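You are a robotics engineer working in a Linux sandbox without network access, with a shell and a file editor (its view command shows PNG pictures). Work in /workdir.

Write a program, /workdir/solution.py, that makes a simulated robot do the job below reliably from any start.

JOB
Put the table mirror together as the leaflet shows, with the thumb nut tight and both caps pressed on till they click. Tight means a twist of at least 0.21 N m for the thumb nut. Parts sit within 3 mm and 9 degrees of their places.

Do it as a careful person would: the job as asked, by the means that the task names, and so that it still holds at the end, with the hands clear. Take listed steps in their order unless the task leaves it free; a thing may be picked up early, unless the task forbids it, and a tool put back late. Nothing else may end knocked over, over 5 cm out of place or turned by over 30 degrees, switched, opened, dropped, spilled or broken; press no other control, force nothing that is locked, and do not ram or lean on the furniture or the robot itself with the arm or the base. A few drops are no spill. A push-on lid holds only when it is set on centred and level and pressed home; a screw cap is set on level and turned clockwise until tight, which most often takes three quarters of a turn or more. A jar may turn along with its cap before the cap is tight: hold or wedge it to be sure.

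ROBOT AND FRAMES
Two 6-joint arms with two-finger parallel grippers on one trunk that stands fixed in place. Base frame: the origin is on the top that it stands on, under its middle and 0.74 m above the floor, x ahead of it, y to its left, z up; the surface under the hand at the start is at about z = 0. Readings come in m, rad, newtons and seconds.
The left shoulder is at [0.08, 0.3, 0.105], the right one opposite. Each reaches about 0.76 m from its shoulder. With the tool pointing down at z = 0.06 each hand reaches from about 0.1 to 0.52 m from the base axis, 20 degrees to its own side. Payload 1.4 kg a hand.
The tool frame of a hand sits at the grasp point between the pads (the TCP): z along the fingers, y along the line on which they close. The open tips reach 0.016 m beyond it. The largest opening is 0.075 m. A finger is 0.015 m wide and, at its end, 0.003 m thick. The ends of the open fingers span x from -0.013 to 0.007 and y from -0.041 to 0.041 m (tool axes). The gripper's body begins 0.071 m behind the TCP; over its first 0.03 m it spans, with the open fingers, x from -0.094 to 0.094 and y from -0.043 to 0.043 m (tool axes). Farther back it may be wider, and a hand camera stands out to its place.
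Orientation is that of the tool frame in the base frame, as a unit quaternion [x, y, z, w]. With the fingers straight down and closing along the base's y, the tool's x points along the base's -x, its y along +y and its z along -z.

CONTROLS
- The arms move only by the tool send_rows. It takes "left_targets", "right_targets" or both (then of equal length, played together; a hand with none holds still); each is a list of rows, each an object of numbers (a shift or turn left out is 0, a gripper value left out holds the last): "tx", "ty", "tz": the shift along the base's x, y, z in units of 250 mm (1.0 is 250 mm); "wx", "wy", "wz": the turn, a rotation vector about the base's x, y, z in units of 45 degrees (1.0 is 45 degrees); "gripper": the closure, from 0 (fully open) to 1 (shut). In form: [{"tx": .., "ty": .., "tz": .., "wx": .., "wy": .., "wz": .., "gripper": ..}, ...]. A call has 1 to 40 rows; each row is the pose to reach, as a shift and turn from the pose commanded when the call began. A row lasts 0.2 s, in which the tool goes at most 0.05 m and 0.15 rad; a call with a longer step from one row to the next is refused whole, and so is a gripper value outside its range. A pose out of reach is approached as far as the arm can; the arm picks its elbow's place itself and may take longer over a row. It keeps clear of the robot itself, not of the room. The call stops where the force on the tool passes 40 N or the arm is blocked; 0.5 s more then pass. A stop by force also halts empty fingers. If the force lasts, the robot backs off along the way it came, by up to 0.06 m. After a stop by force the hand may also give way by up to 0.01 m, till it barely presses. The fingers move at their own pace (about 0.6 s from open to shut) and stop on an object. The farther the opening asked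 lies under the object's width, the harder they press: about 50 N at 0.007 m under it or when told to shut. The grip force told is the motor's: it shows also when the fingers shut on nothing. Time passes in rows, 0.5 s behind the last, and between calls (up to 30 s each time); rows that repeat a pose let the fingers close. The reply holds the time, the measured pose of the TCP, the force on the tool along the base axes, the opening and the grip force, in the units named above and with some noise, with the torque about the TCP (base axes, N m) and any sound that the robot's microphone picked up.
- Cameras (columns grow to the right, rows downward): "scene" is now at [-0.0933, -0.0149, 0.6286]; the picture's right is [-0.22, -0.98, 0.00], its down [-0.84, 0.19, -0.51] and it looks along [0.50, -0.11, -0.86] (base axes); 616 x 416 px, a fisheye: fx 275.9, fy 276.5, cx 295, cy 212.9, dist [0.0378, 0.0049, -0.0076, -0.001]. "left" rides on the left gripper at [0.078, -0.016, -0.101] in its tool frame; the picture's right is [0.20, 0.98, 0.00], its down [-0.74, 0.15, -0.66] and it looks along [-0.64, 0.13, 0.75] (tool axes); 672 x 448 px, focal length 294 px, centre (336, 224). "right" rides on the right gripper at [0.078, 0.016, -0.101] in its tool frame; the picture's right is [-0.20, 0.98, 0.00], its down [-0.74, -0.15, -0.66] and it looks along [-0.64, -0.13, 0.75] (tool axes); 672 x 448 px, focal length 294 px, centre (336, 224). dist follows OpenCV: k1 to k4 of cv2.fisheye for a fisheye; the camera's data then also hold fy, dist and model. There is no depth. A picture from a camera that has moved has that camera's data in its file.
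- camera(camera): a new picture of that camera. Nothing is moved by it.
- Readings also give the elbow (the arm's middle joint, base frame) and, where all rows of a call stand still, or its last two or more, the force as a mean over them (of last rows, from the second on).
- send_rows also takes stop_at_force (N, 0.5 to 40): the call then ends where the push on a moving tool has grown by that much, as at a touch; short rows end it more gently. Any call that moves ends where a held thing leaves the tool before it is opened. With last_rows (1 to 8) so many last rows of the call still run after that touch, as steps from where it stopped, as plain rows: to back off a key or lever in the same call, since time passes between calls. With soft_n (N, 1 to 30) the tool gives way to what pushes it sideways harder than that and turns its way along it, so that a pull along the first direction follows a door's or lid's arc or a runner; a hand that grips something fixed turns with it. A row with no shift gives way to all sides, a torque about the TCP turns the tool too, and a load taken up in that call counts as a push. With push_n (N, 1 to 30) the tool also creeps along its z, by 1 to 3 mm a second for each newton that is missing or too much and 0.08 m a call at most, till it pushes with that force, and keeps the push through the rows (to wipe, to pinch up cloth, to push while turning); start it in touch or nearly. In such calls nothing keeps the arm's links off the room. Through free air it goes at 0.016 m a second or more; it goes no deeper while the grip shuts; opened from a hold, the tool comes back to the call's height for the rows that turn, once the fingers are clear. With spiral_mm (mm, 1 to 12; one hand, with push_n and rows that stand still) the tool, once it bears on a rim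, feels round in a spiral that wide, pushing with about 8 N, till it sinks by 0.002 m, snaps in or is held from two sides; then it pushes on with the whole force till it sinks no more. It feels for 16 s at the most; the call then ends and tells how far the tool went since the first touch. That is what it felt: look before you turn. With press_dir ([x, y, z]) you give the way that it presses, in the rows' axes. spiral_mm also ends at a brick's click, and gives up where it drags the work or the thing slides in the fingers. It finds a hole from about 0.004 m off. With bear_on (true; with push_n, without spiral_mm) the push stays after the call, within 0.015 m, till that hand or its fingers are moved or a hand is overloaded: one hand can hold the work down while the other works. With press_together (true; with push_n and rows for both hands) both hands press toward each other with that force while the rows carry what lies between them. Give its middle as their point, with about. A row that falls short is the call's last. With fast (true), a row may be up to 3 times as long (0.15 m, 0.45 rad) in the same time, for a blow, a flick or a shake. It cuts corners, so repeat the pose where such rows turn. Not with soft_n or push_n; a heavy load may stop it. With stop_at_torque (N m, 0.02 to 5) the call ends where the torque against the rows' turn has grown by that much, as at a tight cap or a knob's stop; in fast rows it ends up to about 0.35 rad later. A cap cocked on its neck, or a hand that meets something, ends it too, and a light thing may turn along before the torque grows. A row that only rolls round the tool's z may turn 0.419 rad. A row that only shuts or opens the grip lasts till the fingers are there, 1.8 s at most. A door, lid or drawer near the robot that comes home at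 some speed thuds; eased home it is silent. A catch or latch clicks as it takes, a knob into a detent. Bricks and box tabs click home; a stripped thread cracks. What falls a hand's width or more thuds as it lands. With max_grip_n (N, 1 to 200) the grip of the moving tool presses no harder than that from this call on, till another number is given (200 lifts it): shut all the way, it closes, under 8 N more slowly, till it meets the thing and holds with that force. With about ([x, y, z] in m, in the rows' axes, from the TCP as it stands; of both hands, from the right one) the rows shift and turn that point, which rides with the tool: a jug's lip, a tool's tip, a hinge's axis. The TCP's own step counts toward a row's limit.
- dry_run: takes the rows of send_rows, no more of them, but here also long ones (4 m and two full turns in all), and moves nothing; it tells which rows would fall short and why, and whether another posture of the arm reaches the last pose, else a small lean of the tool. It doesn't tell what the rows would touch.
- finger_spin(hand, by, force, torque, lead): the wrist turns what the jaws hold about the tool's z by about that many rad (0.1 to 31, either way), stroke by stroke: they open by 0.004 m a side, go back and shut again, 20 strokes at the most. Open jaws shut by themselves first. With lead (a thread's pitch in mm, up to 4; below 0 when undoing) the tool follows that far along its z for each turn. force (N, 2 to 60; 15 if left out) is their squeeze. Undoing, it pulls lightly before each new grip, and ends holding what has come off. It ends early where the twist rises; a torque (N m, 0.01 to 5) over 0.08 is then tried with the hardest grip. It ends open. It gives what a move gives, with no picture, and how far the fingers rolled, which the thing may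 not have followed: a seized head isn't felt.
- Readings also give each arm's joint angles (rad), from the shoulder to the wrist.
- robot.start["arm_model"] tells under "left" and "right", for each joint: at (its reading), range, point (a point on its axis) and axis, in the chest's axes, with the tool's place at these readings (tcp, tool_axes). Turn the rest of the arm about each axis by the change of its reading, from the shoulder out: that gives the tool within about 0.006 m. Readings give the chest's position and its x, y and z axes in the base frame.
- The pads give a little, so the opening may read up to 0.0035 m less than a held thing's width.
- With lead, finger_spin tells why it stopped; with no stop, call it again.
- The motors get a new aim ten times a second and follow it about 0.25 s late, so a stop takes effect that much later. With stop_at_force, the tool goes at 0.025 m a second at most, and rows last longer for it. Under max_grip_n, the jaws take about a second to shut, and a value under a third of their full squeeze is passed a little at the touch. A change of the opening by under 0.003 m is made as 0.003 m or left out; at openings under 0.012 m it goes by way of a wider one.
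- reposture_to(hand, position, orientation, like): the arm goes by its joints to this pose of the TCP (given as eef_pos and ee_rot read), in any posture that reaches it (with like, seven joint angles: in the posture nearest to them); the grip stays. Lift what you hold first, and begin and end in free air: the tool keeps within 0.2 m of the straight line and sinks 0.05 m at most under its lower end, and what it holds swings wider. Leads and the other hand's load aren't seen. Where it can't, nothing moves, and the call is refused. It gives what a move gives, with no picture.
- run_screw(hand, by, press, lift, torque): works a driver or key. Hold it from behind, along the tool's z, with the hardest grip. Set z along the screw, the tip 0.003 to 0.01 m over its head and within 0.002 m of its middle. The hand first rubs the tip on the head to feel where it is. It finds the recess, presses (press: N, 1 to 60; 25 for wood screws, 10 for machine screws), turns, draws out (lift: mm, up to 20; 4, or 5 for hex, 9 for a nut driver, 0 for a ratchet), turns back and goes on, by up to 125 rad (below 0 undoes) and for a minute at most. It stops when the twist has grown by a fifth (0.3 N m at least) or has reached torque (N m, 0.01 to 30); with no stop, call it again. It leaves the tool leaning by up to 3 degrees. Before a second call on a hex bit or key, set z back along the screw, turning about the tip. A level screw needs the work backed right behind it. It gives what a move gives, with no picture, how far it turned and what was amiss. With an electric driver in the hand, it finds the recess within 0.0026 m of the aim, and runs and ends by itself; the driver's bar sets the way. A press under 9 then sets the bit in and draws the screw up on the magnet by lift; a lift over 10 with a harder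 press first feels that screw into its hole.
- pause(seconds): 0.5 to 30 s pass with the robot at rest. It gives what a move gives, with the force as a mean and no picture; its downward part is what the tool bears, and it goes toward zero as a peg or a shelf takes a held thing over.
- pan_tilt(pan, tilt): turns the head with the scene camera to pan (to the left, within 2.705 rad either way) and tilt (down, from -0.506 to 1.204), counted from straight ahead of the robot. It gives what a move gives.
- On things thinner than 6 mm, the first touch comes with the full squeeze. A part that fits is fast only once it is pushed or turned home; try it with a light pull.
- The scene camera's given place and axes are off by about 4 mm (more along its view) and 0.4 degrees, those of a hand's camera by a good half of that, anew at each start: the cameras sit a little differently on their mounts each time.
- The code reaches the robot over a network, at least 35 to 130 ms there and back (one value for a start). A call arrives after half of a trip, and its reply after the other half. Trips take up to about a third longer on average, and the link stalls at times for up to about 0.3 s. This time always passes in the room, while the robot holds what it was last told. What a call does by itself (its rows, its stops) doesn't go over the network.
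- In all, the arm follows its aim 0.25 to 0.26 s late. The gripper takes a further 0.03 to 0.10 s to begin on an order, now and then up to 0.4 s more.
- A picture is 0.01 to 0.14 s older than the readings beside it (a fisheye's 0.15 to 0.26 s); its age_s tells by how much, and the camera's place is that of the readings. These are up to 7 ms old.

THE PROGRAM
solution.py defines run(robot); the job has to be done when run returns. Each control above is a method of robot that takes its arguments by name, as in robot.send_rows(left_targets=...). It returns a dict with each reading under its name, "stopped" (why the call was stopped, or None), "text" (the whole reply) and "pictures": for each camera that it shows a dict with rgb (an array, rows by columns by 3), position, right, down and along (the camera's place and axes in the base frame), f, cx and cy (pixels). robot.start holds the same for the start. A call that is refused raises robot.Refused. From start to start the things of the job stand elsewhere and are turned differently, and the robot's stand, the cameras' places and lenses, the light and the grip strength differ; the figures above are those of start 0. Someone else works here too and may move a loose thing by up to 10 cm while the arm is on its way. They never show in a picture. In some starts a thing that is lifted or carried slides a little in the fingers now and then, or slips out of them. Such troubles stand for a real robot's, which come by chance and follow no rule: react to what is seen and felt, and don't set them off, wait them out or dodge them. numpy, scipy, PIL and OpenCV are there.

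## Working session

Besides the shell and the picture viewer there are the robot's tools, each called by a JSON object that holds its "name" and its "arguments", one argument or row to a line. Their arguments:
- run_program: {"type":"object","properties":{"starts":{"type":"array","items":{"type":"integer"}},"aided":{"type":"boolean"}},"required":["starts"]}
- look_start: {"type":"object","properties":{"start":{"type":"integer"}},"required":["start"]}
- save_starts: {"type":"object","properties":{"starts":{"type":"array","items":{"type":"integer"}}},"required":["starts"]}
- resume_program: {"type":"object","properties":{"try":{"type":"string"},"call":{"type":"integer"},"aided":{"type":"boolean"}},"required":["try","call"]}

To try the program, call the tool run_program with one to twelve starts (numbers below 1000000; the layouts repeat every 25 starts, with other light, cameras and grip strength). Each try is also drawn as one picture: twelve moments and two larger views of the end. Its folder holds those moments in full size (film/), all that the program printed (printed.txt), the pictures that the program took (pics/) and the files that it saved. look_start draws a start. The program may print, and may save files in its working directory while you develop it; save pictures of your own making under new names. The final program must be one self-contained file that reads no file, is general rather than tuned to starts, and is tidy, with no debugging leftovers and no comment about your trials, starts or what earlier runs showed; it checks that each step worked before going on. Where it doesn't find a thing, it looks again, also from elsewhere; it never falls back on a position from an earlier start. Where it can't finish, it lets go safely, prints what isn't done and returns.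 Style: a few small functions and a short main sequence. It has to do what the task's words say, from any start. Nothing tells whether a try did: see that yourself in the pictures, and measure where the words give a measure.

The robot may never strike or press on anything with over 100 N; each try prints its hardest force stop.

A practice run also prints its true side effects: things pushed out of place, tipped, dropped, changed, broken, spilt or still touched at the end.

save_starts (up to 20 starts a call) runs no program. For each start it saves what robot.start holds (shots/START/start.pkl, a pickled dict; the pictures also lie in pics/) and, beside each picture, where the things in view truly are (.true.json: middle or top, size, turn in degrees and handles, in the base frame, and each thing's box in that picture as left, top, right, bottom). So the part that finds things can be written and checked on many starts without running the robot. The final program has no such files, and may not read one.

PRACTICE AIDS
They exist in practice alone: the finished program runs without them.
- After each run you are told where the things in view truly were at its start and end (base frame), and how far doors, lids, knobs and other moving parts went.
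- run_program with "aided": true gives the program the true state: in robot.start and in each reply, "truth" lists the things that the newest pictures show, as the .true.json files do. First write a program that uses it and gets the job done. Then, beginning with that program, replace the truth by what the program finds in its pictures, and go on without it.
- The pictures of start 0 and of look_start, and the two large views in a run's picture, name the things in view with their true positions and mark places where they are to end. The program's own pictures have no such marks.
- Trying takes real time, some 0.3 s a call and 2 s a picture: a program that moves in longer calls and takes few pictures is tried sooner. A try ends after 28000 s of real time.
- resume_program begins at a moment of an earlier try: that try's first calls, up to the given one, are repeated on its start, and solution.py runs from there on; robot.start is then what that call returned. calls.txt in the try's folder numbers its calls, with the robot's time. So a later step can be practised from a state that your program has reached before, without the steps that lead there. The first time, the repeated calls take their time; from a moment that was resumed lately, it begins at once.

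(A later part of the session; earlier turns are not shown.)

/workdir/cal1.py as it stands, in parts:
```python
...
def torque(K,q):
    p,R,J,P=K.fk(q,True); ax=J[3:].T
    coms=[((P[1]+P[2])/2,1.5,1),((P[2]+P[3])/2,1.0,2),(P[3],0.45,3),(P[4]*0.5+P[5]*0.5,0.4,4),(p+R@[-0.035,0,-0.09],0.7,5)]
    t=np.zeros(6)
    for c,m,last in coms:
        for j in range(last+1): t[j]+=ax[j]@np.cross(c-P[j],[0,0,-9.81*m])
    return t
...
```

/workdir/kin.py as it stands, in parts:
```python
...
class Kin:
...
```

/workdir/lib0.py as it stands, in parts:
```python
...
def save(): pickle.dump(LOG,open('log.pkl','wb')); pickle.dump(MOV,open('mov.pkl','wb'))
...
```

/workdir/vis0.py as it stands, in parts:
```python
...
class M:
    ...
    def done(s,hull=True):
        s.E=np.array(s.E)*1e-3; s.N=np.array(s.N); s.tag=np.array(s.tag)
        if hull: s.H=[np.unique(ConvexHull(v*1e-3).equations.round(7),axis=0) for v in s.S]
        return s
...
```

View /tmp/a.png

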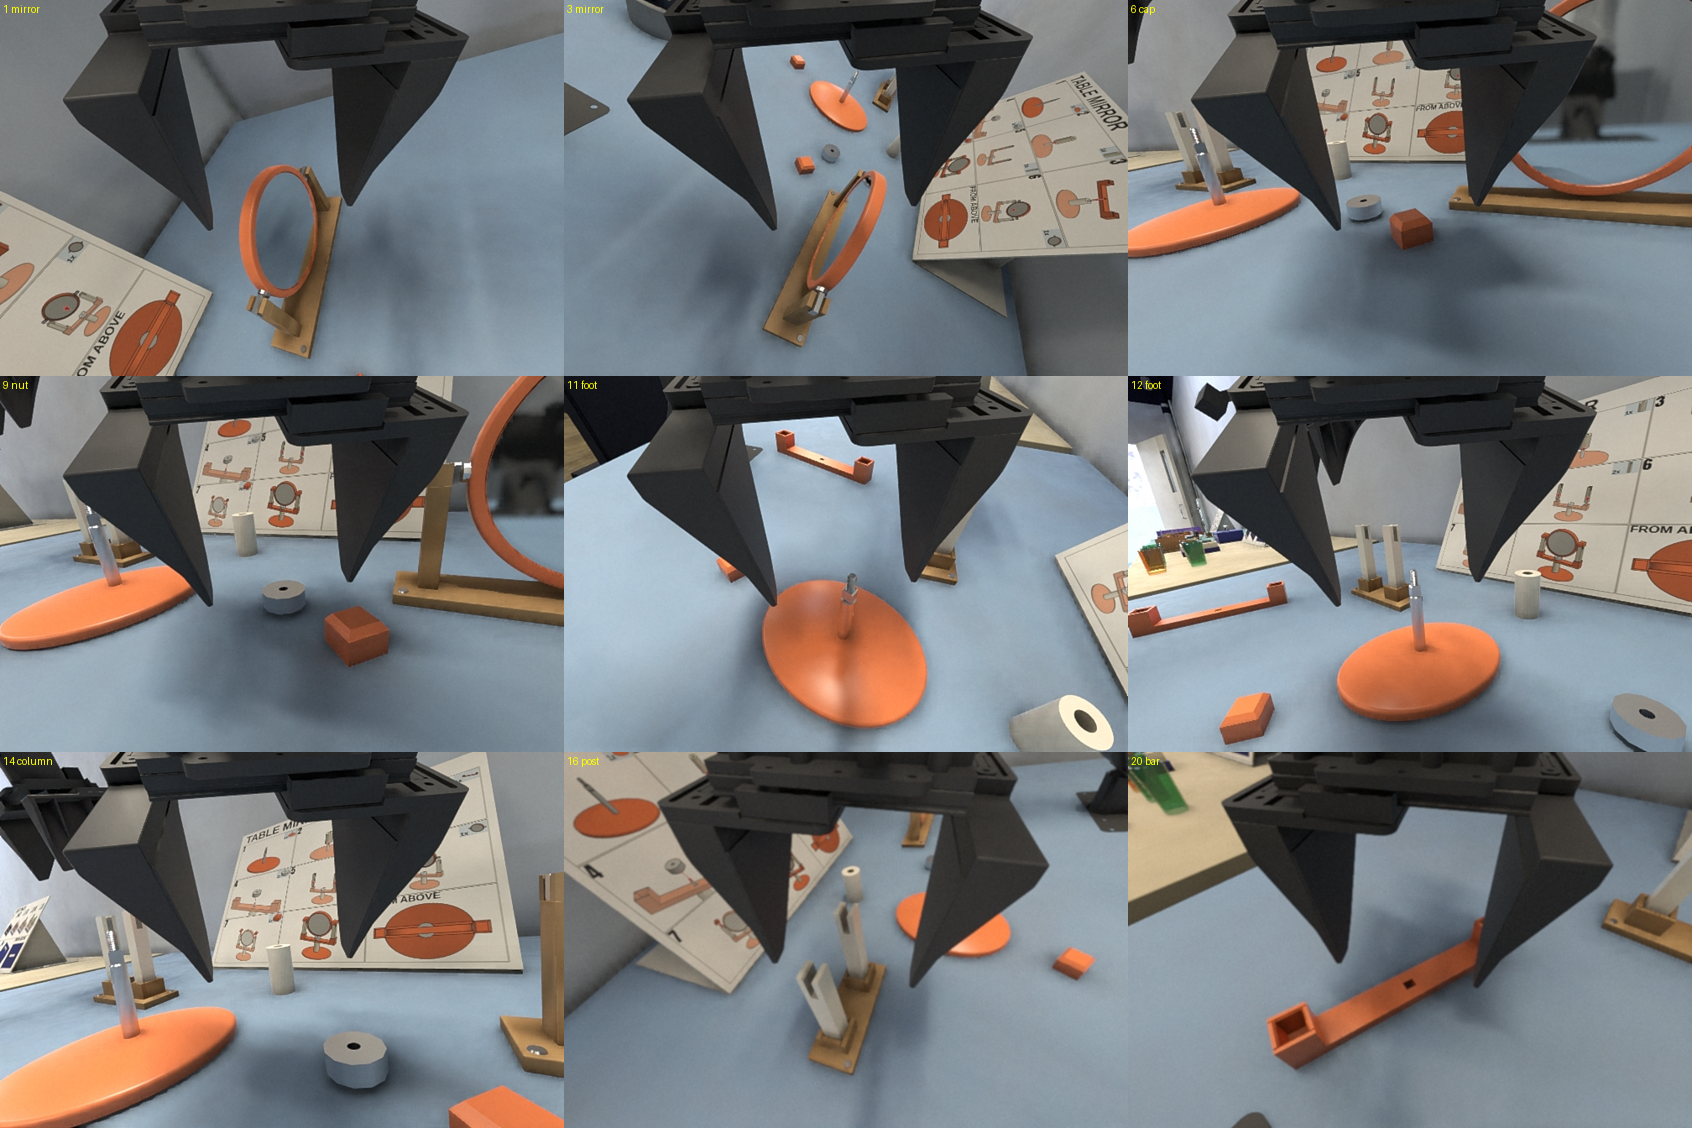

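```bash
mkdir -p /workdir/src /workdir/old; cd /workdir; cp solution.py old/tour.py; python -c "import numpy,scipy,cv2,sys;print(numpy.__version__,scipy.__version__,cv2.__version__,sys.version)"
python - <<'E'
import pickle
Tc,names,Ts,g=pickle.load(open('ba0.pkl','rb'))
print({k:round(v,2) for k,v in g.items()}); print(names)
for n,T in zip(names,Ts): print(n,T[:3,3].round(4))
E
cat > src/a_frames.py <<'E'
"""Puts the table mirror together as its leaflet shows.

The parts are found by colour and then measured by fitting their edges to the pictures. One Kalman
filter holds the parts' poses together with the errors of the arms and cameras, so that a held part
can be steered onto its seat. Lengths are in metres, except where a shape or table says millimetres.
"""
import itertools
import re

import cv2
import numpy as np
from scipy.sparse.csgraph import dijkstra
from scipy.spatial import ConvexHull
from scipy.spatial.distance import cdist
from scipy.spatial.transform import Rotation

MM, DEG = 1e-3, np.pi / 180
X, Y, Z = np.eye(3)
SIDES = ("left", "right")
inv, norm = np.linalg.inv, np.linalg.norm


class Trouble(Exception):
    """A step did not work out."""


# ---------------------------------------------------------------- frames

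def frame(shift=(0, 0, 0), turn=(0, 0, 0)):
    """4 x 4 pose(s) from shift(s) and rotation vector(s)."""
    shift, turn = np.broadcast_arrays(np.asarray(shift, float), np.asarray(turn, float))
    pose = np.zeros(shift.shape[:-1] + (4, 4))
    pose[..., :3, :3] = Rotation.from_rotvec(turn.reshape(-1, 3).copy()).as_matrix().reshape(shift.shape + (3,))
    pose[..., :3, 3], pose[..., 3, 3] = shift, 1
    return pose


def spin(angle, axis=Z):
    return frame(turn=np.multiply.outer(angle, axis))


def from_axes(origin, axes):
    return frame(origin, Rotation.from_matrix(np.transpose(axes)).as_rotvec())


def unframe(pose):
    """Shift and rotation vector of a pose, as six numbers."""
    return np.r_[pose[:3, 3], Rotation.from_matrix(pose[:3, :3]).as_rotvec()]


def carry(pose, points):
    """Points moved by a pose, or by each of a stack of poses."""
    return points @ np.swapaxes(pose[..., :3, :3], -1, -2) + pose[..., None, :3, 3]


def adjoint(pose):
    """Turns a small motion given in the pose's own frame into one in the outer frame."""
    turn = pose[:3, :3]
    return np.block([[turn, np.cross(pose[:3, 3], turn.T).T], [np.zeros((3, 3)), turn]])


def spread(shift_mm, turn_deg):
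    """Six standard deviations from one or three for the shift and one or three for the turn."""
    return np.r_[np.ones(3) * shift_mm * MM, np.ones(3) * turn_deg * DEG]


E
cat > src/b_shapes.py <<'E'
# ---------------------------------------------------------------- shapes (millimetres)

def square(a, b, z, x=0, y=0):
    return np.array([[x + a, y + b, z], [x - a, y + b, z], [x - a, y - b, z], [x + a, y - b, z]], float)


def ring(a, z, corners=12, b=None):
    angle = np.arange(corners) * 2 * np.pi / corners
    return np.c_[a * np.cos(angle), (b or a) * np.sin(angle), np.full(corners, z)]


def skin(corners, spacing):
    """Points about this far apart all over the convex hull of the corners."""
    points = []
    for a, b, c in corners[ConvexHull(corners).simplices]:
        steps = np.linspace(0, 1, int(max(norm(b - a), norm(c - a), norm(c - b)) / spacing) + 2)
        s, t = np.meshgrid(steps, steps)
        points.append((a + s[..., None] * (b - a) + t[..., None] * (c - a))[s + t < 1.001])
    points = np.vstack([corners] + points)
    return points[np.unique(np.round(points / spacing), axis=0, return_index=True)[1]]


class Shape:
    """Edges to look for in pictures, and convex solids that hide things and stand in the way."""

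    def __init__(self, colour=None, symmetry=2):
        self.colour, self.symmetry = colour, symmetry
        self.edges, self.faces = np.zeros((0, 2, 3)), np.zeros((0, 2, 3))
        self.painted = np.zeros(0, bool)
        self.solids, self.points, self.paint = [], np.zeros((0, 3)), np.zeros((0, 3))

    def lines(self, starts, ends, faces=0, painted=True):
        """Edges; one with the normals of two faces shows only where it is the outline."""
        edges = np.stack([starts, ends], 1) * MM
        self.edges = np.r_[self.edges, edges]
        self.faces = np.r_[self.faces, np.zeros_like(edges) + faces]
        self.painted = np.r_[self.painted, [painted] * len(edges)]
        return self

    def loop(self, corners, faces=0, painted=True):
        return self.lines(corners, np.roll(corners, -1, 0), faces, painted)

    def solid(self, corners, painted=True):
        corners = np.reshape(corners, (-1, 3)) * MM
        planes = np.unique(ConvexHull(corners).equations.round(6), axis=0)
        self.solids.append((planes, corners))
        points = skin(corners, 3 * MM)
        self.points = np.r_[self.points, points]
        self.paint = np.r_[self.paint, points] if painted else self.paint
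        return self

    def loft(self, loops, rounded=False, rims=None, solid=True, painted=True):
        """A body through a stack of loops; of a rounded one, only the listed rims are sharp."""
        loops = np.array(loops, float)
        normals = np.cross(np.roll(loops[:-1], -1, 1) - loops[:-1], loops[1:] - loops[:-1])
        for k, loop in enumerate(loops):
            if rims is None or k in rims:
                self.loop(loop, painted=painted)
            elif 0 < k < len(loops) - 1:
                self.loop(loop, np.stack([normals[k - 1], normals[k]], 1), painted)
            if k:
                faces = np.stack([np.roll(normals[k - 1], 1, 0), normals[k - 1]], 1)
                self.lines(loops[k - 1], loop, faces * rounded, painted)
        return self.solid(loops, painted) if solid else self

    def box(self, a, b, bottom, top, x=0, y=0, painted=True):
        return self.loft([square(a, b, bottom, x, y), square(a, b, top, x, y)], painted=painted)


def foot_shape():
    profile = (0.985, 0), (1, 7.2), (0.985, 9.2), (0.6, 13.8), (0.1, 15.7)
    shape = Shape("orange").loft([ring(71.3 * k, z, 48, 55 * k) for k, z in profile], True, [0])
    shape.loft([ring(5, 15.7, 16), ring(5, 64.5, 16)], True, painted=False)
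    shape.box(3.6, 3.6, 64.5, 74.5, painted=False)
    return shape.loft([ring(2.9, 74.5), ring(2.9, 86), ring(1.9, 87)], True, [], painted=False)


def crossbar_shape():
    shape = Shape("orange").box(68.5, 11.5, 0, 9.5).loop(square(3.8, 3.8, 9.5))
    for x in (-80, 80):
        shape.box(11.5, 11.5, 0, 31.5, x).loop(square(8.6, 8.6, 31.5, x))
    return shape


def post_shape():
    side = [(8, 0), (8, 102), (3.3, 102), (3.3, 80), (-3.3, 80), (-3.3, 102), (-8, 102), (-8, 0)]
    shape = Shape("cream").loft([np.c_[np.full(8, x), side] for x in (-8, 8)], solid=False)
    for y in (-5.65, 5.65):
        shape.solid([square(8, 2.35, z, 0, y) for z in (0, 102)])
    return shape.solid([square(8, 8, z) for z in (0, 80)])


def mirror_shape():
    def circle(radius, y):
        return ring(radius, y, 48)[:, [0, 2, 1]]
    shape = Shape("orange")
    shape.loft([circle(66.3, -6.3), circle(67.3, -5.3), circle(67.3, 5.3), circle(66.3, 6.3)], True, [])
    shape.paint = shape.paint[norm(shape.paint[:, ::2], axis=1) > 61 * MM]
    for sign in (-1, 1):
        shape.loop(circle(60, 6.3 * sign)).box(8, 3, -5, 5, 79 * sign, painted=False)
    return shape


def stand_shape(length, x, a, b, height):
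    return Shape("wood").box(length, 22, 0, 7).box(a, b, 7, height, -x).box(a, b, 7, height, x)


def leaflet_shape():
    front = np.array([[210.4, -96.3, 4.9], [210.4, 54.3, 265.2], [-210.4, 54.3, 265.2], [-210.4, -96.3, 4.9]])
    shape = Shape("cream", 1).loop(front).solid(np.r_[front, square(210.4, 96, 0)])
    shape.paint = shape.paint[shape.paint @ [0, -0.866, 0.5] > 83 * MM]
    return shape


SHAPES = {
    "foot": foot_shape(),
    "column": Shape("cream", 12).loft([ring(13.2, 0), ring(13.2, 50)], True).loop(ring(5.5, 50)),
    "crossbar": crossbar_shape(),
    "nut": Shape("grey", 12).loft([ring(15, 0), ring(15, 15)], True).loop(ring(3, 15)),
    "post": post_shape(),
    "mirror": mirror_shape(),
    "cap": Shape("orange", 4).loft([square(11.4, 11.4, 0), square(11.4, 11.4, 13.5), square(8.35, 8.35, 18)]),
    "holder": stand_shape(60, 33, 13.5, 13.5, 25.5),
    "rack": stand_shape(100, 80, 6, 8.7, 86),
    "leaflet": leaflet_shape(),
}

# Sections of a finger from its tip to its root: z, x of its two edges, thickness.
FINGER = np.array([(14.7, -3, 6.7, 2.2), (8, -11.4, 7, 3.3), (-10, -24.4, 7, 6.5), (-22, -33, 7, 10.9),
                   (-50, -64, 7, 22.6), (-71, -94, 10, 27)])
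FINGER_LOOPS = np.array([[(a, 0, z), (b, 0, z), (b, t, z), (a, t, z)] for z, a, b, t in FINGER])
OPEN = 74.9 * MM


def finger_shape():
    """One finger with its pad in the plane y = 0."""
    shape = Shape()
    for k in range(len(FINGER) - 1):
        shape.solid(FINGER_LOOPS[k:k + 2])
    return shape


def open_hand_shape():
    """The outline of the open fingers, which tells where the hand's camera truly sits."""
    shape = Shape()
    for line in ([(7, 22.6, -50), (7, 10.9, -22), (7, 6.5, -10), (7, 3.1, 9)],
                 [(6.7, 2.2, 14), (6.7, 0.2, 14)], [(4, 0, 14.7), (-3, 0, 14.7)],
                 [(-11.4, 0, 8), (-24.4, 0, -10), (-38.5, 0, -30)]):
        for sign in (-1, 1):
            corners = (np.array(line) + Y * OPEN / MM / 2) * [1, sign, 1]
            shape.lines(corners[:-1], corners[1:])
    return shape


SHAPES.update(finger=finger_shape(), hand=open_hand_shape(),
              palm=Shape().box(52, 43, -101, -69, -42))


def shape_of(name):
    return SHAPES[name.split()[0]]


E
cat > src/c_arm.py <<'E'
# ---------------------------------------------------------------- arm

class Linkage:
    """Forward and inverse kinematics of one arm, for single postures or stacks of them."""

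    SQUARE = np.array([0, 0, 1, 1, 1, 0]) * np.pi / 2  # upper arm upright, tool straight down

    def __init__(self, start, side):
        model = start["arm_model"][side]
        self.used = [j for j, axis in enumerate(model["axis"]) if any(axis)]
        self.zero, self.limits, pivots, axes = (
            np.array(model[key], float)[self.used] for key in ("at", "range", "point", "axis"))
        self.pivots, self.axes = pivots + start["chest position"], axes / norm(axes, axis=1)[:, None]
        self.start_tool = from_axes(np.add(model["tcp"], start["chest position"]), model["tool_axes"])
        links = self.links(self.SQUARE)
        self.pivots = carry(links, self.pivots[:, None])[:, 0]
        self.pivots[:, 1] = self.pivots[0, 1]
        self.pivots[4:] = self.pivots[5, 0], self.pivots[0, 1], self.pivots[4, 2]
        self.axes = np.round(links[:, :3, :3] @ self.axes[..., None])[..., 0]
        self.tool = frame((links[5] @ self.start_tool)[:3, 3], np.pi * Y)
        self.zero = self.SQUARE

    def links(self, q):
        """How each link has moved from where it is in the square posture."""
        links = frame(turn=self.axes * (q - self.zero)[..., None])
        links[..., :3, 3] = self.pivots - (links[..., :3, :3] @ self.pivots[..., None])[..., 0]
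        for j in range(1, 6):
            links[..., j, :, :] = links[..., j - 1, :, :] @ links[..., j, :, :]
        return links

    def forward(self, q):
        return self.links(q)[..., 5, :, :] @ self.tool

    def inverse(self, tool):
        """Joint angles for tool pose(s); beyond reach they lie outside the joints' ranges."""
        moved = tool @ inv(self.tool)
        wrist = carry(moved, self.pivots[5:])[..., 0, :] - self.pivots[0]
        heading = np.arctan2(wrist[..., 1], wrist[..., 0])
        m = spin(-heading) @ moved
        pitch = np.arctan2(m[..., 0, 2], m[..., 2, 2])
        in_plane = (self.pivots - self.pivots[0]) @ [1j, 0, 1]
        upper, fore, drop = np.diff(in_plane[1:5])
        span = wrist[..., 2] + 1j * norm(wrist[..., :2], axis=-1) - drop * np.exp(1j * pitch) - in_plane[1]
        cosine = (abs(span) ** 2 - abs(upper) ** 2 - abs(fore) ** 2) / (2 * abs(upper * fore))
        elbow = np.arccos(np.clip(cosine, -1, 1)) - np.angle(fore / upper)
        shoulder = np.angle(span / (upper + fore * np.exp(1j * elbow)))
        angles = np.stack([heading, shoulder, elbow, pitch - shoulder - elbow,
                           np.arcsin(np.clip(-m[..., 1, 2], -1, 1)), np.arctan2(m[..., 1, 0], m[..., 1, 1])], -1)
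        return self.zero + angles * self.axes.sum(1)

    def leeway(self, q):
        return np.minimum(q - self.limits[:, 0], self.limits[:, 1] - q).min(-1)

    def jacobian(self, q):
        """Motion of the tool, in its own frame, for a turn of each joint."""
        links = inv(self.forward(q)) @ self.links(q)
        axes = (links[:, :3, :3] @ self.axes[..., None])[..., 0]
        return np.c_[np.cross(carry(links, self.pivots[:, None])[:, 0], axes), axes].T

    def gravity(self, q):
        """Torque of the arm's own weight about each joint."""
        links, p = self.links(q), self.pivots
        centres = np.array([p[0], (p[1] + p[2]) / 2, (p[2] + p[3]) / 2, p[3], p[4], p[5] - [0.009, 0, 0.076]])
        weights = 9.81 * np.array([0, 1.5, 1, 0.45, 0.4, 0.7])[:, None]
        centres, pivots = (carry(links, x[:, None])[..., 0, :] for x in (centres, p))
        arms = np.flip(np.cumsum(np.flip(weights * centres, -2), -2), -2) - np.cumsum(weights[::-1], 0)[::-1] * pivots
        return ((links[..., :3, :3] @ self.axes[..., None])[..., 0] * np.cross(arms, -Z)).sum(-1)

    def friction(self, q):
        """How far each joint trails its aim."""
        return (np.array([5.5, 2.3, -5, 9, 10.5, 11.5])
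                + np.array([0, 2, 3.5, 8, 0, 0]) * abs(self.gravity(q))).clip(4) * 1e-3


E
cat > build.py <<'E'
import sys,glob
src=''.join(open(f).read() for f in sorted(glob.glob('/workdir/src/[a-z]_*.py')))
open('/workdir/core.py','w').write(src.rstrip()+'\n')
if len(sys.argv)>1:
    extra='' if sys.argv[1]=='final' else '\n\n'+''.join(open('/workdir/'+f).read()+'\n' for f in sys.argv[1:])
    open('/workdir/solution.py','w').write(src.rstrip()+'\n'+extra)
E
python build.py; cat > /tmp/t.py <<'E'
import sys,time,pickle; sys.path.insert(0,'/workdir')
t=time.time()
from core import *
print('import',time.time()-t,{k:(len(s.points),len(s.edges),sum(len(p) for p,c in s.solids)) for k,s in SHAPES.items()})
np.set_printoptions(precision=4,suppress=True,linewidth=170)
st=pickle.load(open('/workdir/shots/5/start.pkl','rb'))
import kin,cal1
L=pickle.load(open('/workdir/runs/009_start30/log.pkl','rb'))
for side in SIDES:
    K=Linkage(st,side); print(K.pivots,K.axes.sum(1),K.tool[:3,3]); K0=kin.Kin(st,side)
    pic=st['pictures'][side]; he=inv(K.start_tool)@from_axes(pic['position'],[pic['right'],pic['down'],pic['along']]); print(unframe(he))
    E=[];E2=[]
    for l in L:
        if l['side']!=side: continue
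        pic=l['pic']; T=from_axes(pic['position'],[pic['right'],pic['down'],pic['along']])@inv(he); q=K.inverse(T)
        E.append(q-l['q']); E2.append(np.r_[unframe(inv(T)@K.forward(q)),T[:3,3]-l['p']])
    print(np.mean(E,0)*1e3,np.std(E,0)*1e3,np.abs(E2).max(0)*1e3)
    print(K.gravity(q),cal1.torque(K0,q),K.friction(q))
    J=K.jacobian(q); print(np.abs(J[:,2]-unframe(inv(K.forward(q))@K.forward(q+1e-6*np.eye(6)[2]))/1e-6).max())
    Q=np.tile(q,(5000,1)); t=time.time(); T=K.forward(Q); t1=time.time(); K.inverse(T); print(t1-t,time.time()-t1)
E
timeout 100 python /tmp/t.py
```

```text
2.3.5 1.16.1 4.12.0 3.13.15 (main, Aug  5 2026, 12:25:43) [GCC 15.3.0]
{'fa': np.float64(71.2), 'fb': np.float64(54.92), 'fz0': np.float64(7.23), 'fz1': np.float64(9.24), 'fz2': np.float64(15.99), 'sr': np.float64(4.95), 'sz1': np.float64(64.0), 'sq': np.float64(3.62), 'sz2': np.float64(74.52), 'tr': np.float64(2.83), 'sz3': np.float64(86.83), 'cr': np.float64(13.25), 'ch': np.float64(49.89), 'ci': np.float64(5.42), 'bl': np.float64(79.95), 'bo': np.float64(11.44), 'bi': np.float64(9.06), 'bw': np.float64(11.62), 'bt': np.float64(9.29), 'bh': np.float64(31.24), 'hq': np.float64(3.29), 'pw': np.float64(8.05), 'ph': np.float64(101.6), 'ps': np.float64(3.28), 'pd': np.float64(21.77), 'mr': np.float64(67.08), 'mt': np.float64(6.39), 'mi': np.float64(59.99), 'mp': np.float64(86.74), 'mq': np.float64(2.77), 'mz': np.float64(4.85), 'nr': np.float64(15.04), 'nh': np.float64(14.73), 'ni': np.float64(3.19), 'kw': np.float64(11.36), 'kh': np.float64(13.58), 'kt': np.float64(8.34), 'kH': np.float64(17.88), 'rl': np.float64(59.73), 'rw': np.float64(21.97), 'rt': np.float64(7.02), 'ro': np.float64(13.67), 'rh': np.float64(25.54), 'rx': np.float64(33.0), 'ql': np.float64(100.27), 'qw': np.float64(21.91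), 'qt': np.float64(7.12), 'qx': np.float64(79.85), 'qa': np.float64(5.94), 'qb': np.float64(8.71), 'qh': np.float64(85.83), 'qs': 4.5}
['foot', 'column', 'crossbar', 'post', 'post', 'rack', 'mirror', 'nut', 'cap', 'cap', 'holder']
foot [ 0.3151  0.0675 -0.    ]
column [ 0.4565  0.0329 -0.    ]
crossbar [ 0.2099  0.3776 -0.    ]
post [0.396 0.253 0.008]
post [0.396  0.1869 0.008 ]
rack [ 0.3968 -0.2404  0.    ]
mirror [ 0.3964 -0.2414  0.08  ]
nut [ 0.3482 -0.0724  0.    ]
cap [ 0.323  -0.1257 -0.    ]
cap [ 0.1943  0.1161 -0.    ]
holder [0.3961 0.2201 0.    ]
import 1.0795776844024658 {'foot': (3588, 480, 244), 'column': (522, 48, 14), 'crossbar': (1890, 48, 18), 'nut': (354, 48, 14), 'post': (1862, 24, 18), 'mirror': (3958, 360, 158), 'cap': (314, 20, 10), 'holder': (2102, 36, 18), 'rack': (3350, 36, 18), 'leaflet': (43837, 4, 6), 'finger': (2255, 0, 30), 'hand': (0, 14, 0), 'palm': (3270, 12, 6)}
[[0.1 0.3 0.1]
 [0.1 0.3 0.1]
 [0.1 0.3 0.4]
 [0.3 0.3 0.4]
 [0.3 0.3 0.4]
 [0.3 0.3 0.4]] [-1.  1.  1.  1.  1.  1.] [0.3 0.3 0.2]
[ 0.1 -0.  -0.1 -0.6 -0.5  1.3]
[ 5.  -0.7  0.3 -1.5  1.8  0.8] [2.9 4.1 6.1 2.  1.3 2.7] [0.  0.  0.  0.  0.  0.  1.8 2.1 1.3]
[ 0.   6.8  5.2  0.2  0.1 -0. ] [ 0.   6.9  5.3  0.3  0.1 -0. ] [0. 0. 0. 0. 0. 0.]
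1.1928214738166076e-07
0.03523707389831543 0.004343509674072266
[[ 0.1 -0.3  0.1]
 [ 0.1 -0.3  0.1]
 [ 0.1 -0.3  0.4]
 [ 0.3 -0.3  0.4]
 [ 0.3 -0.3  0.4]
 [ 0.3 -0.3  0.4]] [ 1.  1.  1.  1. -1. -1.] [ 0.3 -0.3  0.2]
[ 0.1  0.  -0.1 -0.5 -0.6  1.7]
[-4.9  1.9 -2.3 -1.7  1.2 -2.7] [4.1 4.7 5.8 2.2 1.5 3.6] [0.  0.  0.  0.  0.  0.  3.1 3.3 1.8]
[ 0.   2.5  5.4  0.7 -0.1  0. ] [ 0.   2.6  5.5  0.8 -0.1  0. ] [0. 0. 0. 0. 0. 0.]
1.4261675682081254e-07
0.01742696762084961 0.004812955856323242
```

```bash
cd /workdir; cat > src/d_belief.py <<'E'
# ---------------------------------------------------------------- what is where

class Belief:
    """Kalman filter over a tree of frames and the joints' error terms, six numbers each."""

    def __init__(self):
        self.value, self.parent, self.rows, self.arms = {}, {}, {}, {}
        self.cov = np.zeros((0, 0))

    def define(self, name, value, sigma, parent=None):
        """Enters a frame or term anew, with nothing known of it but this."""
        if name not in self.rows:
            self.rows[name] = slice(len(self.cov), len(self.cov) + 6)
            self.cov = np.pad(self.cov, (0, 6))
        self.value[name], self.parent[name] = value, parent
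        self.cov[self.rows[name]] = self.cov[:, self.rows[name]] = 0
        self.loosen(name, sigma)

    def loosen(self, name, sigma, along=np.eye(4)):
        """Allows for an unseen motion of a frame, about and along the axes of a pose within it."""
        effect = adjoint(along) * sigma
        self.cov[self.rows[name], self.rows[name]] += effect @ effect.T

    def fade(self, name, kept, sigma):
        """Lets an error term drift toward a new random value."""
        self.value[name] = frame(*np.split(unframe(self.value[name]) * kept, 2))
        self.cov[self.rows[name]] *= kept
        self.cov[:, self.rows[name]] *= kept
        self.loosen(name, sigma * np.sqrt(1 - kept ** 2))

    def locate(self, name):
        """Pose of a frame in the room, and how it depends on the filter's state."""
        if name is None:
            return np.eye(4), np.zeros((6, len(self.cov)))
        pose, jacobian = self.locate(self.parent[name])
        if name in self.arms:
            arm = self.arms[name]
            q = arm.q + arm.bend(arm.q)
            tool = arm.forward(q)
            pose, jacobian, joints = pose @ tool, adjoint(inv(tool)) @ jacobian, arm.jacobian(q)
            for term, factor in arm.terms(arm.q):
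                jacobian[:, self.rows[term]] += joints * factor
        jacobian = adjoint(inv(self.value[name])) @ jacobian
        jacobian[:, self.rows[name]] += np.eye(6)
        return pose @ self.value[name], jacobian

    def pose(self, name):
        return self.locate(name)[0]

    def relate(self, origin, name):
        """Pose of one frame as seen from another, and how it depends on the state."""
        (a, by_a), (b, by_b) = self.locate(origin), self.locate(name)
        return inv(a) @ b, by_b - adjoint(inv(b) @ a) @ by_a

    def doubt(self, origin, name):
        jacobian = self.relate(origin, name)[1]
        return jacobian @ self.cov @ jacobian.T + 1e-12 * np.eye(6)

    def settle(self, origin, name, pose, information):
        """Takes in a measurement, given the most likely relative pose that follows from it."""
        gain = self.cov @ self.relate(origin, name)[1].T
        doubt = self.doubt(origin, name)
        for _ in range(3):
            change = gain @ np.linalg.solve(doubt, unframe(inv(self.relate(origin, name)[0]) @ pose))
            for key, rows in self.rows.items():
                value, step = self.value[key], change[rows]
                self.value[key] = value + step if value.ndim == 1 else value @ frame(step[:3], step[3:])
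        self.cov -= gain @ np.linalg.solve(np.eye(6) + information @ doubt, information) @ gain.T
        self.cov = (self.cov + self.cov.T) / 2

    def insist(self, origin, name, pose, sigma):
        """Takes in that one frame has this pose as seen from another."""
        now, doubt = self.relate(origin, name)[0], self.doubt(origin, name)
        step = doubt @ np.linalg.solve(doubt + np.diag(sigma ** 2), unframe(inv(now) @ pose))
        self.settle(origin, name, now @ frame(step[:3], step[3:]), np.diag(sigma ** -2.0))

    def attach(self, name, parent):
        """From now on the frame rides with another parent."""
        pose, jacobian = self.relate(parent, name)
        change = np.eye(len(self.cov))
        change[self.rows[name]] = jacobian
        self.value[name], self.parent[name], self.cov = pose, parent, change @ self.cov @ change.T


E
cat > src/e_vision.py <<'E'
# ---------------------------------------------------------------- pictures

# Warmth is log(red / blue) less that of the table: none of a class, full from, full up to, none again.
WARMTH = {"orange": (0.4, 0.8, 9, 10), "wood": (0.3, 0.6, 1.1, 1.5),
          "cream": (0.06, 0.2, 0.5, 0.7), "grey": (0.02, 0.1, 0.3, 0.45)}


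def blocked(solids, pose, points, margin):
    """Which of the camera's sight lines to these points pass through one of the solids."""
    back = inv(pose)
    eye, points, hit = back[:3, 3], carry(back, points), np.zeros(len(points), bool)
    rays = (points - eye) / norm(points - eye, axis=1)[:, None]
    for planes, corners in solids:
        middle = corners.mean(0)
        near = ~hit & (norm(np.cross(rays, middle - eye), axis=1) < norm(corners - middle, axis=1).max() + 2 * MM)
        if near.any():
            a = planes[:, :3] @ eye + planes[:, 3] - margin
            b = points[near] @ planes[:, :3].T + planes[:, 3] - margin
            crossing = a / np.where(a == b, 1e-12, a - b)
            enter = np.where((a > 0) & (b <= 0), crossing, 0).max(1)
            leave = np.where((a <= 0) & (b > 0), crossing, 1).min(1)
            hit[near] = (enter < leave) & ~((a > 0) & (b > 0)).any(1)
    return hit


def read(image, pixels):
    """The image's values at these places."""
    flat = pixels.reshape(-1, 2).astype(np.float32)
    grid = np.pad(flat, ((0, 1024 - len(flat) % 1024), (0, 0))).reshape(-1, 1024, 2)
    values = cv2.remap(image, grid, None, cv2.INTER_LINEAR, borderMode=cv2.BORDER_REPLICATE)
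    return values.reshape((-1,) + image.shape[2:])[:len(flat)].reshape(pixels.shape[:-1] + image.shape[2:])


class View:
    """One picture. Points and poses are given in its camera's frame."""

    def __init__(self, camera, picture):
        self.camera, self.dist = camera, picture.get("dist")
        self.rgb = picture["rgb"].astype(np.float32)
        self.focal = np.array([picture["f"], picture.get("fy", picture["f"])])
        self.centre = np.array([picture["cx"], picture["cy"]]) - 0.5
        smooth = cv2.GaussianBlur(self.rgb, (0, 0), 0.7)
        self.warmth = np.log((smooth[..., 0] + 4) / (smooth[..., 2] + 4))
        self.things, self.balls, self.slopes = {}, np.zeros((0, 4)), {}

    def project(self, points):
        radius = norm(points[..., :2], axis=-1, keepdims=True) + 1e-9
        angle = np.minimum(np.arctan2(radius, points[..., 2:]), 1.45)
        bent = np.tan(angle) if self.dist is None else angle * np.polyval([*self.dist[::-1], 1], angle ** 2)
        return points[..., :2] / radius * bent * self.focal + self.centre

    def inside(self, pixels):
        return ((pixels > 3) & (pixels < np.array(self.rgb.shape[1::-1]) - 4)).all(-1)

    def likeness(self, colour):
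        return np.interp(self.warmth, WARMTH[colour], [0, 1, 1, 0]).astype(np.float32)

    def slope(self, pixels, normals, blur):
        """Strength of the colour change across and along edges with these normals."""
        if blur not in self.slopes:
            image = cv2.GaussianBlur(self.rgb, (0, 0), blur)
            self.slopes[blur] = [cv2.Sobel(image, cv2.CV_32F, k, 1 - k) / 8 for k in (1, 0)]
        gx, gy = (read(image, pixels) for image in self.slopes[blur])
        nx, ny = normals[..., :1], normals[..., 1:]
        return norm(gx * nx + gy * ny, axis=-1), norm(gx * ny - gy * nx, axis=-1)

    def visible(self, points, name=None, pose=None):
        """Which points show, with the named thing at this pose and all else where it is believed."""
        shows = self.inside(self.project(points)) & (points[:, 2] > 0.03)
        length = norm(points, axis=1)[:, None]
        along = np.clip(points / length @ self.balls[:, :3].T, 0, length)
        shows &= (norm(self.balls[:, :3], axis=1) ** 2 - along * (2 * points / length @ self.balls[:, :3].T - along)
                  > self.balls[:, 3] ** 2).all(1)
        for other, place in self.things.items():
            if other != name and shows.any():
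                shows[shows] = ~blocked(shape_of(other).solids, place, points[shows], 0.3 * MM)
        if name is not None and shows.any():
            shows[shows] = ~blocked(shape_of(name).solids, pose, points[shows], -0.2 * MM)
        return shows

    def outline(self, name, pose):
        """Points on a thing's visible edges, their normals in the picture, and which are its painted rim."""
        shape = shape_of(name)
        facing = np.einsum("eij,ej->ei", shape.faces, inv(pose)[:3, 3] - shape.edges[:, 0])
        ends = self.project(carry(pose, shape.edges))
        length = np.minimum(norm(ends[:, 1] - ends[:, 0], axis=1), 400) * (facing.prod(1) <= 0)
        total = np.cumsum(length)
        marks = np.arange(0.5, total[-1], max(1.5, total[-1] / 500))
        edge = np.searchsorted(total, marks)
        run = shape.edges[edge, 1] - shape.edges[edge, 0]
        points = shape.edges[edge, 1] - run * ((total[edge] - marks) / length[edge])[:, None]
        shows = self.visible(carry(pose, points), name, pose)
        edge, run, points = edge[shows], run[shows], points[shows]
        seen = carry(pose, points)
        aside = np.cross(seen, run @ pose[:3, :3].T)
        aside *= (norm(seen, axis=1) / norm(aside, axis=1) / self.focal[0])[:, None]
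        left, right = (blocked(shape.solids, pose, 3 * (seen + k * aside), 0) for k in (-1, 1))
        ahead = self.project(carry(pose, points + 1e-3 * run)) - self.project(seen)
        normals = ahead[:, ::-1] * [1, -1] / norm(ahead, axis=1)[:, None]
        outward = np.sum(normals * (self.project(seen + aside) - self.project(seen)), 1) * (0.5 - right)
        return points, normals * np.where(outward < 0, -1, 1)[:, None], ~(left & right) & shape.painted[edge]

    def motion(self, points, pose):
        """Pixels of a thing's points, and how they move with a small motion of the thing."""
        pixels = self.project(carry(pose, points))
        nudged = self.project(carry(pose @ frame(np.eye(6, 3) * 1e-6, np.eye(6, 3, -3) * 1e-6), points))
        return pixels, np.moveaxis(nudged - pixels, 0, -1) * 1e6

    def align(self, name, pose, doubt):
        """A rough pose by trying many within the doubt; also how many pixels it may still be off."""
        points, normals, rim = self.outline(name, pose)
        if rim.sum() < 12:
            return pose, 2
        few = np.flatnonzero(rim)[::rim.sum() // 60 + 1]
        (pixels, motion), normals = self.motion(points[few], pose), normals[few]
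        root, colour = np.linalg.cholesky(doubt), shape_of(name).colour
        reach = np.median(norm(motion @ root, axis=(1, 2)))
        draws, best = np.random.default_rng(0).normal(size=(900, 6)) * 1.3, np.zeros(6)
        draws[0], share = 0, 1
        while reach * share > 1.5:
            blur = min(4, round(reach * share / 6 + 0.8))
            tries = best + share * draws
            moved = pixels + np.moveaxis(motion @ root @ tries.T, -1, 0)
            across, along = self.slope(moved, normals, blur)
            score = np.clip((across - along) * blur / 8, 0, 1)
            if colour:
                like = self.likeness(colour)
                score += read(like, moved - normals * (blur + 1)) - 0.5 * read(like, moved + normals * (blur + 1))
            best, share = tries[np.argmax(score.mean(1) - 0.004 * (tries ** 2).sum(1))], share * 0.4
        return pose @ frame(*np.split(root @ best, 2)), min(2 + reach / 2, 5)

    def nearest_edges(self, pixels, normals, reach):
        """Offsets to the likeliest edges along the normals, and how clear these are."""
        steps = np.arange(-reach - 0.5, reach + 0.51, 0.5)
        across, along = self.slope(pixels[:, None] + steps[:, None] * normals[:, None], normals[:, None], 0.6)
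        across = cv2.GaussianBlur(across, (3, 1), 0, borderType=cv2.BORDER_REPLICATE)
        before, here, after = across[:, :-2], across[:, 1:-1], across[:, 2:]
        peak = (here > before) & (here >= after) & (here > 2.5) & (along[:, 1:-1] < 0.6 * here)
        best = np.arange(len(pixels)), np.argmax(peak * np.sqrt(here) * np.exp(-1.4 * (steps[1:-1] / reach) ** 2), 1)
        finer = 0.25 * (before - after) / np.minimum(before - 2 * here + after, -1e-6)
        return steps[1:-1][best[1]] + finer[best] * peak[best], (peak * np.minimum(here / 8, 1))[best]

    def fit(self, name, believed, doubt, start):
        """Fits a thing's edges. Gives the share of its rim that was found, its pose and the information."""
        pose, first = self.align(name, start, doubt)
        for reach in (first, first, 3, 2.5, 2, 2)[2 * (first < 3):]:
            points, normals, rim = self.outline(name, pose)
            if rim.sum() < 12:
                return None
            pixels, motion = self.motion(points, pose)
            offset, clear = self.nearest_edges(pixels, normals, reach)
            sigma = np.hypot(0.3, 0.15 * MM * self.focal[0] / norm(carry(pose, points.mean(0)[None])))
            weight = clear / (1 + (offset / (0.25 * reach)) ** 2) / sigma ** 2 / (1 + len(points) / 20)
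            rows = np.c_[np.einsum("ni,nij->nj", normals, motion), rim, offset]
            sums = rows.T @ (rows * weight[:, None])
            sums -= np.outer(sums[6], sums[6]) / (sums[6, 6] + 0.25 ** -2)  # blur may swell or shrink the rim
            information, stiffness = sums[:6, :6], inv(doubt)
            step = np.linalg.solve(information + stiffness, sums[:6, 7] - stiffness @ unframe(inv(believed) @ pose))
            pose = pose @ frame(step[:3], step[3:])
        found = (clear > 0) * np.clip(2 - 1.6 * abs(offset - rows[:, :6] @ step), 0, 1)
        if shape_of(name).colour:
            found *= 0.5 + 0.5 * (read(self.likeness(shape_of(name).colour), pixels - 2 * normals) > 0.2)
        return found[rim].mean(), pose, information, rim.sum()


E
cat > src/f_hand.py <<'E'
def chain(*stops):
    return np.vstack([np.linspace(a, b, n) for a, b, n in stops])


# Balls that cover the gripper behind its fingers (tool frame, millimetres): middle, radius.
PALM = np.array([(x, y, -86, 20) for x in (-80, -55, -30, -5) for y in (-46, -23, 0, 23, 46)]
                + [(-44, 0, z, 36) for z in (-115, -145)] + [(15, 0, -112, 20), (45, 0, -116, 20)]) * MM
PLAY = spread(0.4, 0.08)


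class Arm(Linkage):
    """One arm with its gripper, steered by where it truly is according to the belief."""

    def __init__(self, start, side, belief):
        super().__init__(start, side)
        self.side, self.belief, self.held = side, belief, None
        self.q, self.opening = self.inverse(self.start_tool), start[side + "_grip_width"]
        self.aim, self.heading, self.slack = self.q, np.zeros(6), np.zeros(6)
        picture = start["pictures"][side]
        self.mount = inv(self.start_tool) @ from_axes(
            picture["position"], [picture["right"], picture["down"], picture["along"]])
        belief.arms[side] = self
        belief.define(side + " base", frame(), spread(0, 0))
        belief.loosen(side + " base", spread(3, [0.7, 1.2, 0.7]), frame(self.pivots[0]))
        belief.define(side + " offset", np.zeros(6), np.full(6, 0.025))
        belief.define(side + " sag", np.array([0, 0.9, 2, 5, 4, 1]) * 1e-3, np.array([0.1, 1, 1, 3, 3, 1]) * 1e-3)
        belief.define(side + " slack", -np.array([2.5, 1, 0.5, 0.5, 1, 1]) * 1e-3, np.r_[1.5, [0.7] * 5] * 1e-3)
        belief.define(side, frame(), PLAY, side + " base")
        belief.define(side + " camera", self.mount, spread(2, 0.3), side)
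        belief.define("hand " + side, frame(), spread(0.15, 0.1), side)

    def terms(self, q):
        return (self.side + " offset", 1), (self.side + " sag", self.gravity(q)), (self.side + " slack", self.slack)

    def bend(self, q):
        """True joint angles less the readings."""
        return sum(self.belief.value[term] * factor for term, factor in self.terms(q))

    def moved(self, q):
        """Takes in new joint readings."""
        change, self.q = q - self.q, q
        self.belief.fade(self.side, np.exp(-min(norm(change), 0.01) * 8 - norm(change) * 3), PLAY)

    def balls(self, q, pose):
        """Balls (middle, radius) that cover the links and, last, the gripper's body and camera."""
        joints = carry(self.links(q), self.pivots[:, None])[..., 0, :]
        share = np.eye(6)
        links = chain((share[1], share[2], 7), (share[2], share[3], 7), (share[4], share[4], 1)) @ joints
        lens = np.r_[self.mount[:3, 3] - 18 * MM * self.mount[:3, 2], 26 * MM]
        middles = np.concatenate([links, carry(pose, np.r_[PALM, [lens]][:, :3])], -2)
        return middles, np.r_[[0.05] * 15, PALM[:, 3], lens[3]]


E
cat > src/g_world.py <<'E'
# ---------------------------------------------------------------- seeing

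class World:
    """The robot with all that it knows of the room."""

    def __init__(self, robot):
        self.robot, self.belief, self.parts, self.tints = robot, Belief(), [], {}
        self.arms = {side: Arm(robot.start, side, self.belief) for side in SIDES}
        self.belief.define("head", frame(), spread(0, 0))
        self.belief.define("scene camera", frame(), spread([4, 4, 6], 0.5), "head")

    def view(self, camera, picture):
        """Makes a picture ready for measuring, with all that may hide a thing in it."""
        belief, view = self.belief, View(camera + " camera", picture)
        told = from_axes(picture["position"], [picture["right"], picture["down"], picture["along"]])
        if camera in self.arms:
            arm = self.arms[camera]
            arm.moved(arm.inverse(told @ inv(arm.mount)))
        elif norm(unframe(inv(told) @ belief.value["head"])) > 2e-3:
            belief.define("head", told, spread(1, 0.15))
        self.arrange(view)
        if camera not in self.tints:
            table = np.mgrid[0.1:0.55:0.01, -0.35:0.35:0.01, 0:1].reshape(3, -1).T
            table = carry(inv(belief.pose(view.camera)), table)
            self.tints[camera] = np.percentile(read(view.warmth, view.project(table[view.visible(table)])), 30)
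        view.warmth -= self.tints[camera]
        return view

    def arrange(self, view):
        back = inv(self.belief.pose(view.camera))
        view.things, view.balls = {name: back @ self.belief.pose(name) for name in self.parts}, np.zeros((0, 4))
        for side, arm in self.arms.items():
            tool = self.belief.pose(side)
            view.things["palm " + side] = back @ tool
            for k, flip in enumerate((np.eye(4), np.diag([1.0, -1, 1, 1]))):
                view.things[f"finger {side} {k}"] = back @ tool @ flip @ frame(Y * arm.opening / 2)
            middles, radii = arm.balls(arm.q, tool)
            count = 13 if view.camera.startswith(side) else None
            view.balls = np.r_[view.balls, np.c_[carry(back, middles), radii][:count]]

    def measure(self, view, name):
        """Fits one thing. Gives whether it was found, or None where too little of it should show."""
        believed, doubt = self.belief.relate(view.camera, name)[0], self.belief.doubt(view.camera, name)
        swing = np.sqrt(doubt[5, 5])
        fits = [view.fit(name, believed, doubt, believed @ spin(k * swing))
                for k in ((0, -1, 1) if swing > 6 * DEG else (0,))]
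        fits = [fit for fit in fits if fit]
        if not fits:
            return None
        share, pose, information, count = max(fits, key=lambda fit: fit[0])
        self.last = share, count, pose, believed
        if share > 0.62 + 3 / count:
            self.belief.settle(view.camera, name, pose, information)
            self.arrange(view)
            return True
        return False if count > 25 else None


E
python build.py; cat > dev.py <<'E'
import pickle,time
from PIL import Image
np.set_printoptions(precision=2,suppress=True,linewidth=170)
def truth_objs(truth):
    out={}; posts=[]; cnt={}
    for t in truth:
        n=t['name'].split()[-1]; c=np.array(t['centre'],float); R=Z*t['yaw']*DEG
        if n!='mirror': c[2]=0.008 if n=='post' else 0
        else: c[2]=0.080; out['rack']=frame([c[0],c[1],0],R)
        if n=='post': posts.append(c); Rp=R
        if n in('post','cap'): cnt[n]=cnt.get(n,0)+1; n=f'{n} {cnt[n]}'
        out[n]=frame(c,R)
    if len(posts)==2: out['holder']=frame([*np.mean(posts,0)[:2],0],Rp)
    return out
def overlay(view,names=None,sc=2,extra={}):
    im=cv2.resize(view.rgb.astype(np.uint8),None,fx=sc,fy=sc,interpolation=cv2.INTER_CUBIC)
    for n,T in {**view.things,**extra}.items():
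        if n.split()[0] in('palm','finger') or (names and n not in names): continue
        P,N,rim=view.outline(n,T)
        for u,r in zip(view.project(carry(T,P)),rim):
            x,y=((u+0.5)*sc-0.5).round().astype(int); cv2.rectangle(im,(x,y),(x+(sc>2),y+(sc>2)),(0,255,0) if r else (255,0,255),-1)
    return im
E
cat > t_tour.py <<'E'
import sys
from core import *
exec(open('dev.py').read())
run=sys.argv[1]; L=pickle.load(open(f'runs/{run}/log.pkl','rb')); st=pickle.load(open('shots/5/start.pkl','rb'))
class R: start=st
w=World(R); rng=np.random.default_rng(1); b=w.belief
TO=truth_objs(__import__('json').load(open('shots/5/pics/000_scene.true.json'))['things'])
_,names,Ts,g=pickle.load(open('ba0.pkl','rb'))
for n,T in TO.items():
    sy=shape_of(n).symmetry; s=spread([3,3,0.1],[0.1,0.1,{12:10,4:30}.get(sy,3)])
    if n.startswith('post') or n=='mirror': s=spread([3,3,0.3],[2,2,3])
    e=rng.normal(size=6)*s; b.define(n,T@frame(e[:3],e[3:]),s); w.parts.append(n)
t0=time.time(); done=set()
for i,l in enumerate(L):
    arm=w.arms[l['side']]; arm.slack=np.tanh((l['qc']-l['q'])/0.003); v=w.view(l['side'],l['pic']); out=[]; T0=b.pose(v.camera)
    if l['side'] not in done: done.add(l['side']); print('hand',w.measure(v,'hand '+l['side']),w.last[:2],unframe(inv(arm.mount)@b.value[v.camera])*1e3)
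    for n in sorted(w.parts,key=lambda n:-len(shape_of(n).paint)/norm(v.things[n][:3,3])**2):
        if n=='leaflet' or norm(v.things[n][:3,3])>0.4: continue
        r=w.measure(v,n)
        if r is not None: out.append(f"{'' if r else '!'}{n[:3]} {w.last[0]:.2f}/{w.last[1]}")
    d=unframe(inv(T0)@b.pose(v.camera))
    print(i,l['side'][0],f'{norm(d[:3])*1e3:.1f}mm {norm(d[3:])/DEG:.2f}',' '.join(out))
    if str(i) in sys.argv[2:]: Image.fromarray(overlay(v)).rotate(180).save(f'/tmp/o{i}.png')
print(time.time()-t0)
for n in w.parts: print(n,unframe(inv(TO[n])@b.pose(n))*np.r_[[1e3]*3,[1/DEG]*3])
for k in b.value:
    if k.split()[0] in SIDES: print(k,(b.value[k] if b.value[k].ndim==1 else unframe(b.value[k]))*1e3)
E
timeout 500 python t_tour.py 009_start30 0 10 45
```

```text
Traceback (most recent call last):
  File "/workdir/t_tour.py", line 16, in <module>
    if l['side'] not in done: done.add(l['side']); print('hand',w.measure(v,'hand '+l['side']),w.last[:2],unframe(inv(arm.mount)@b.value[v.camera])*1e3)
                                                                                               ^^^^^^
AttributeError: 'World' object has no attribute 'last'
```

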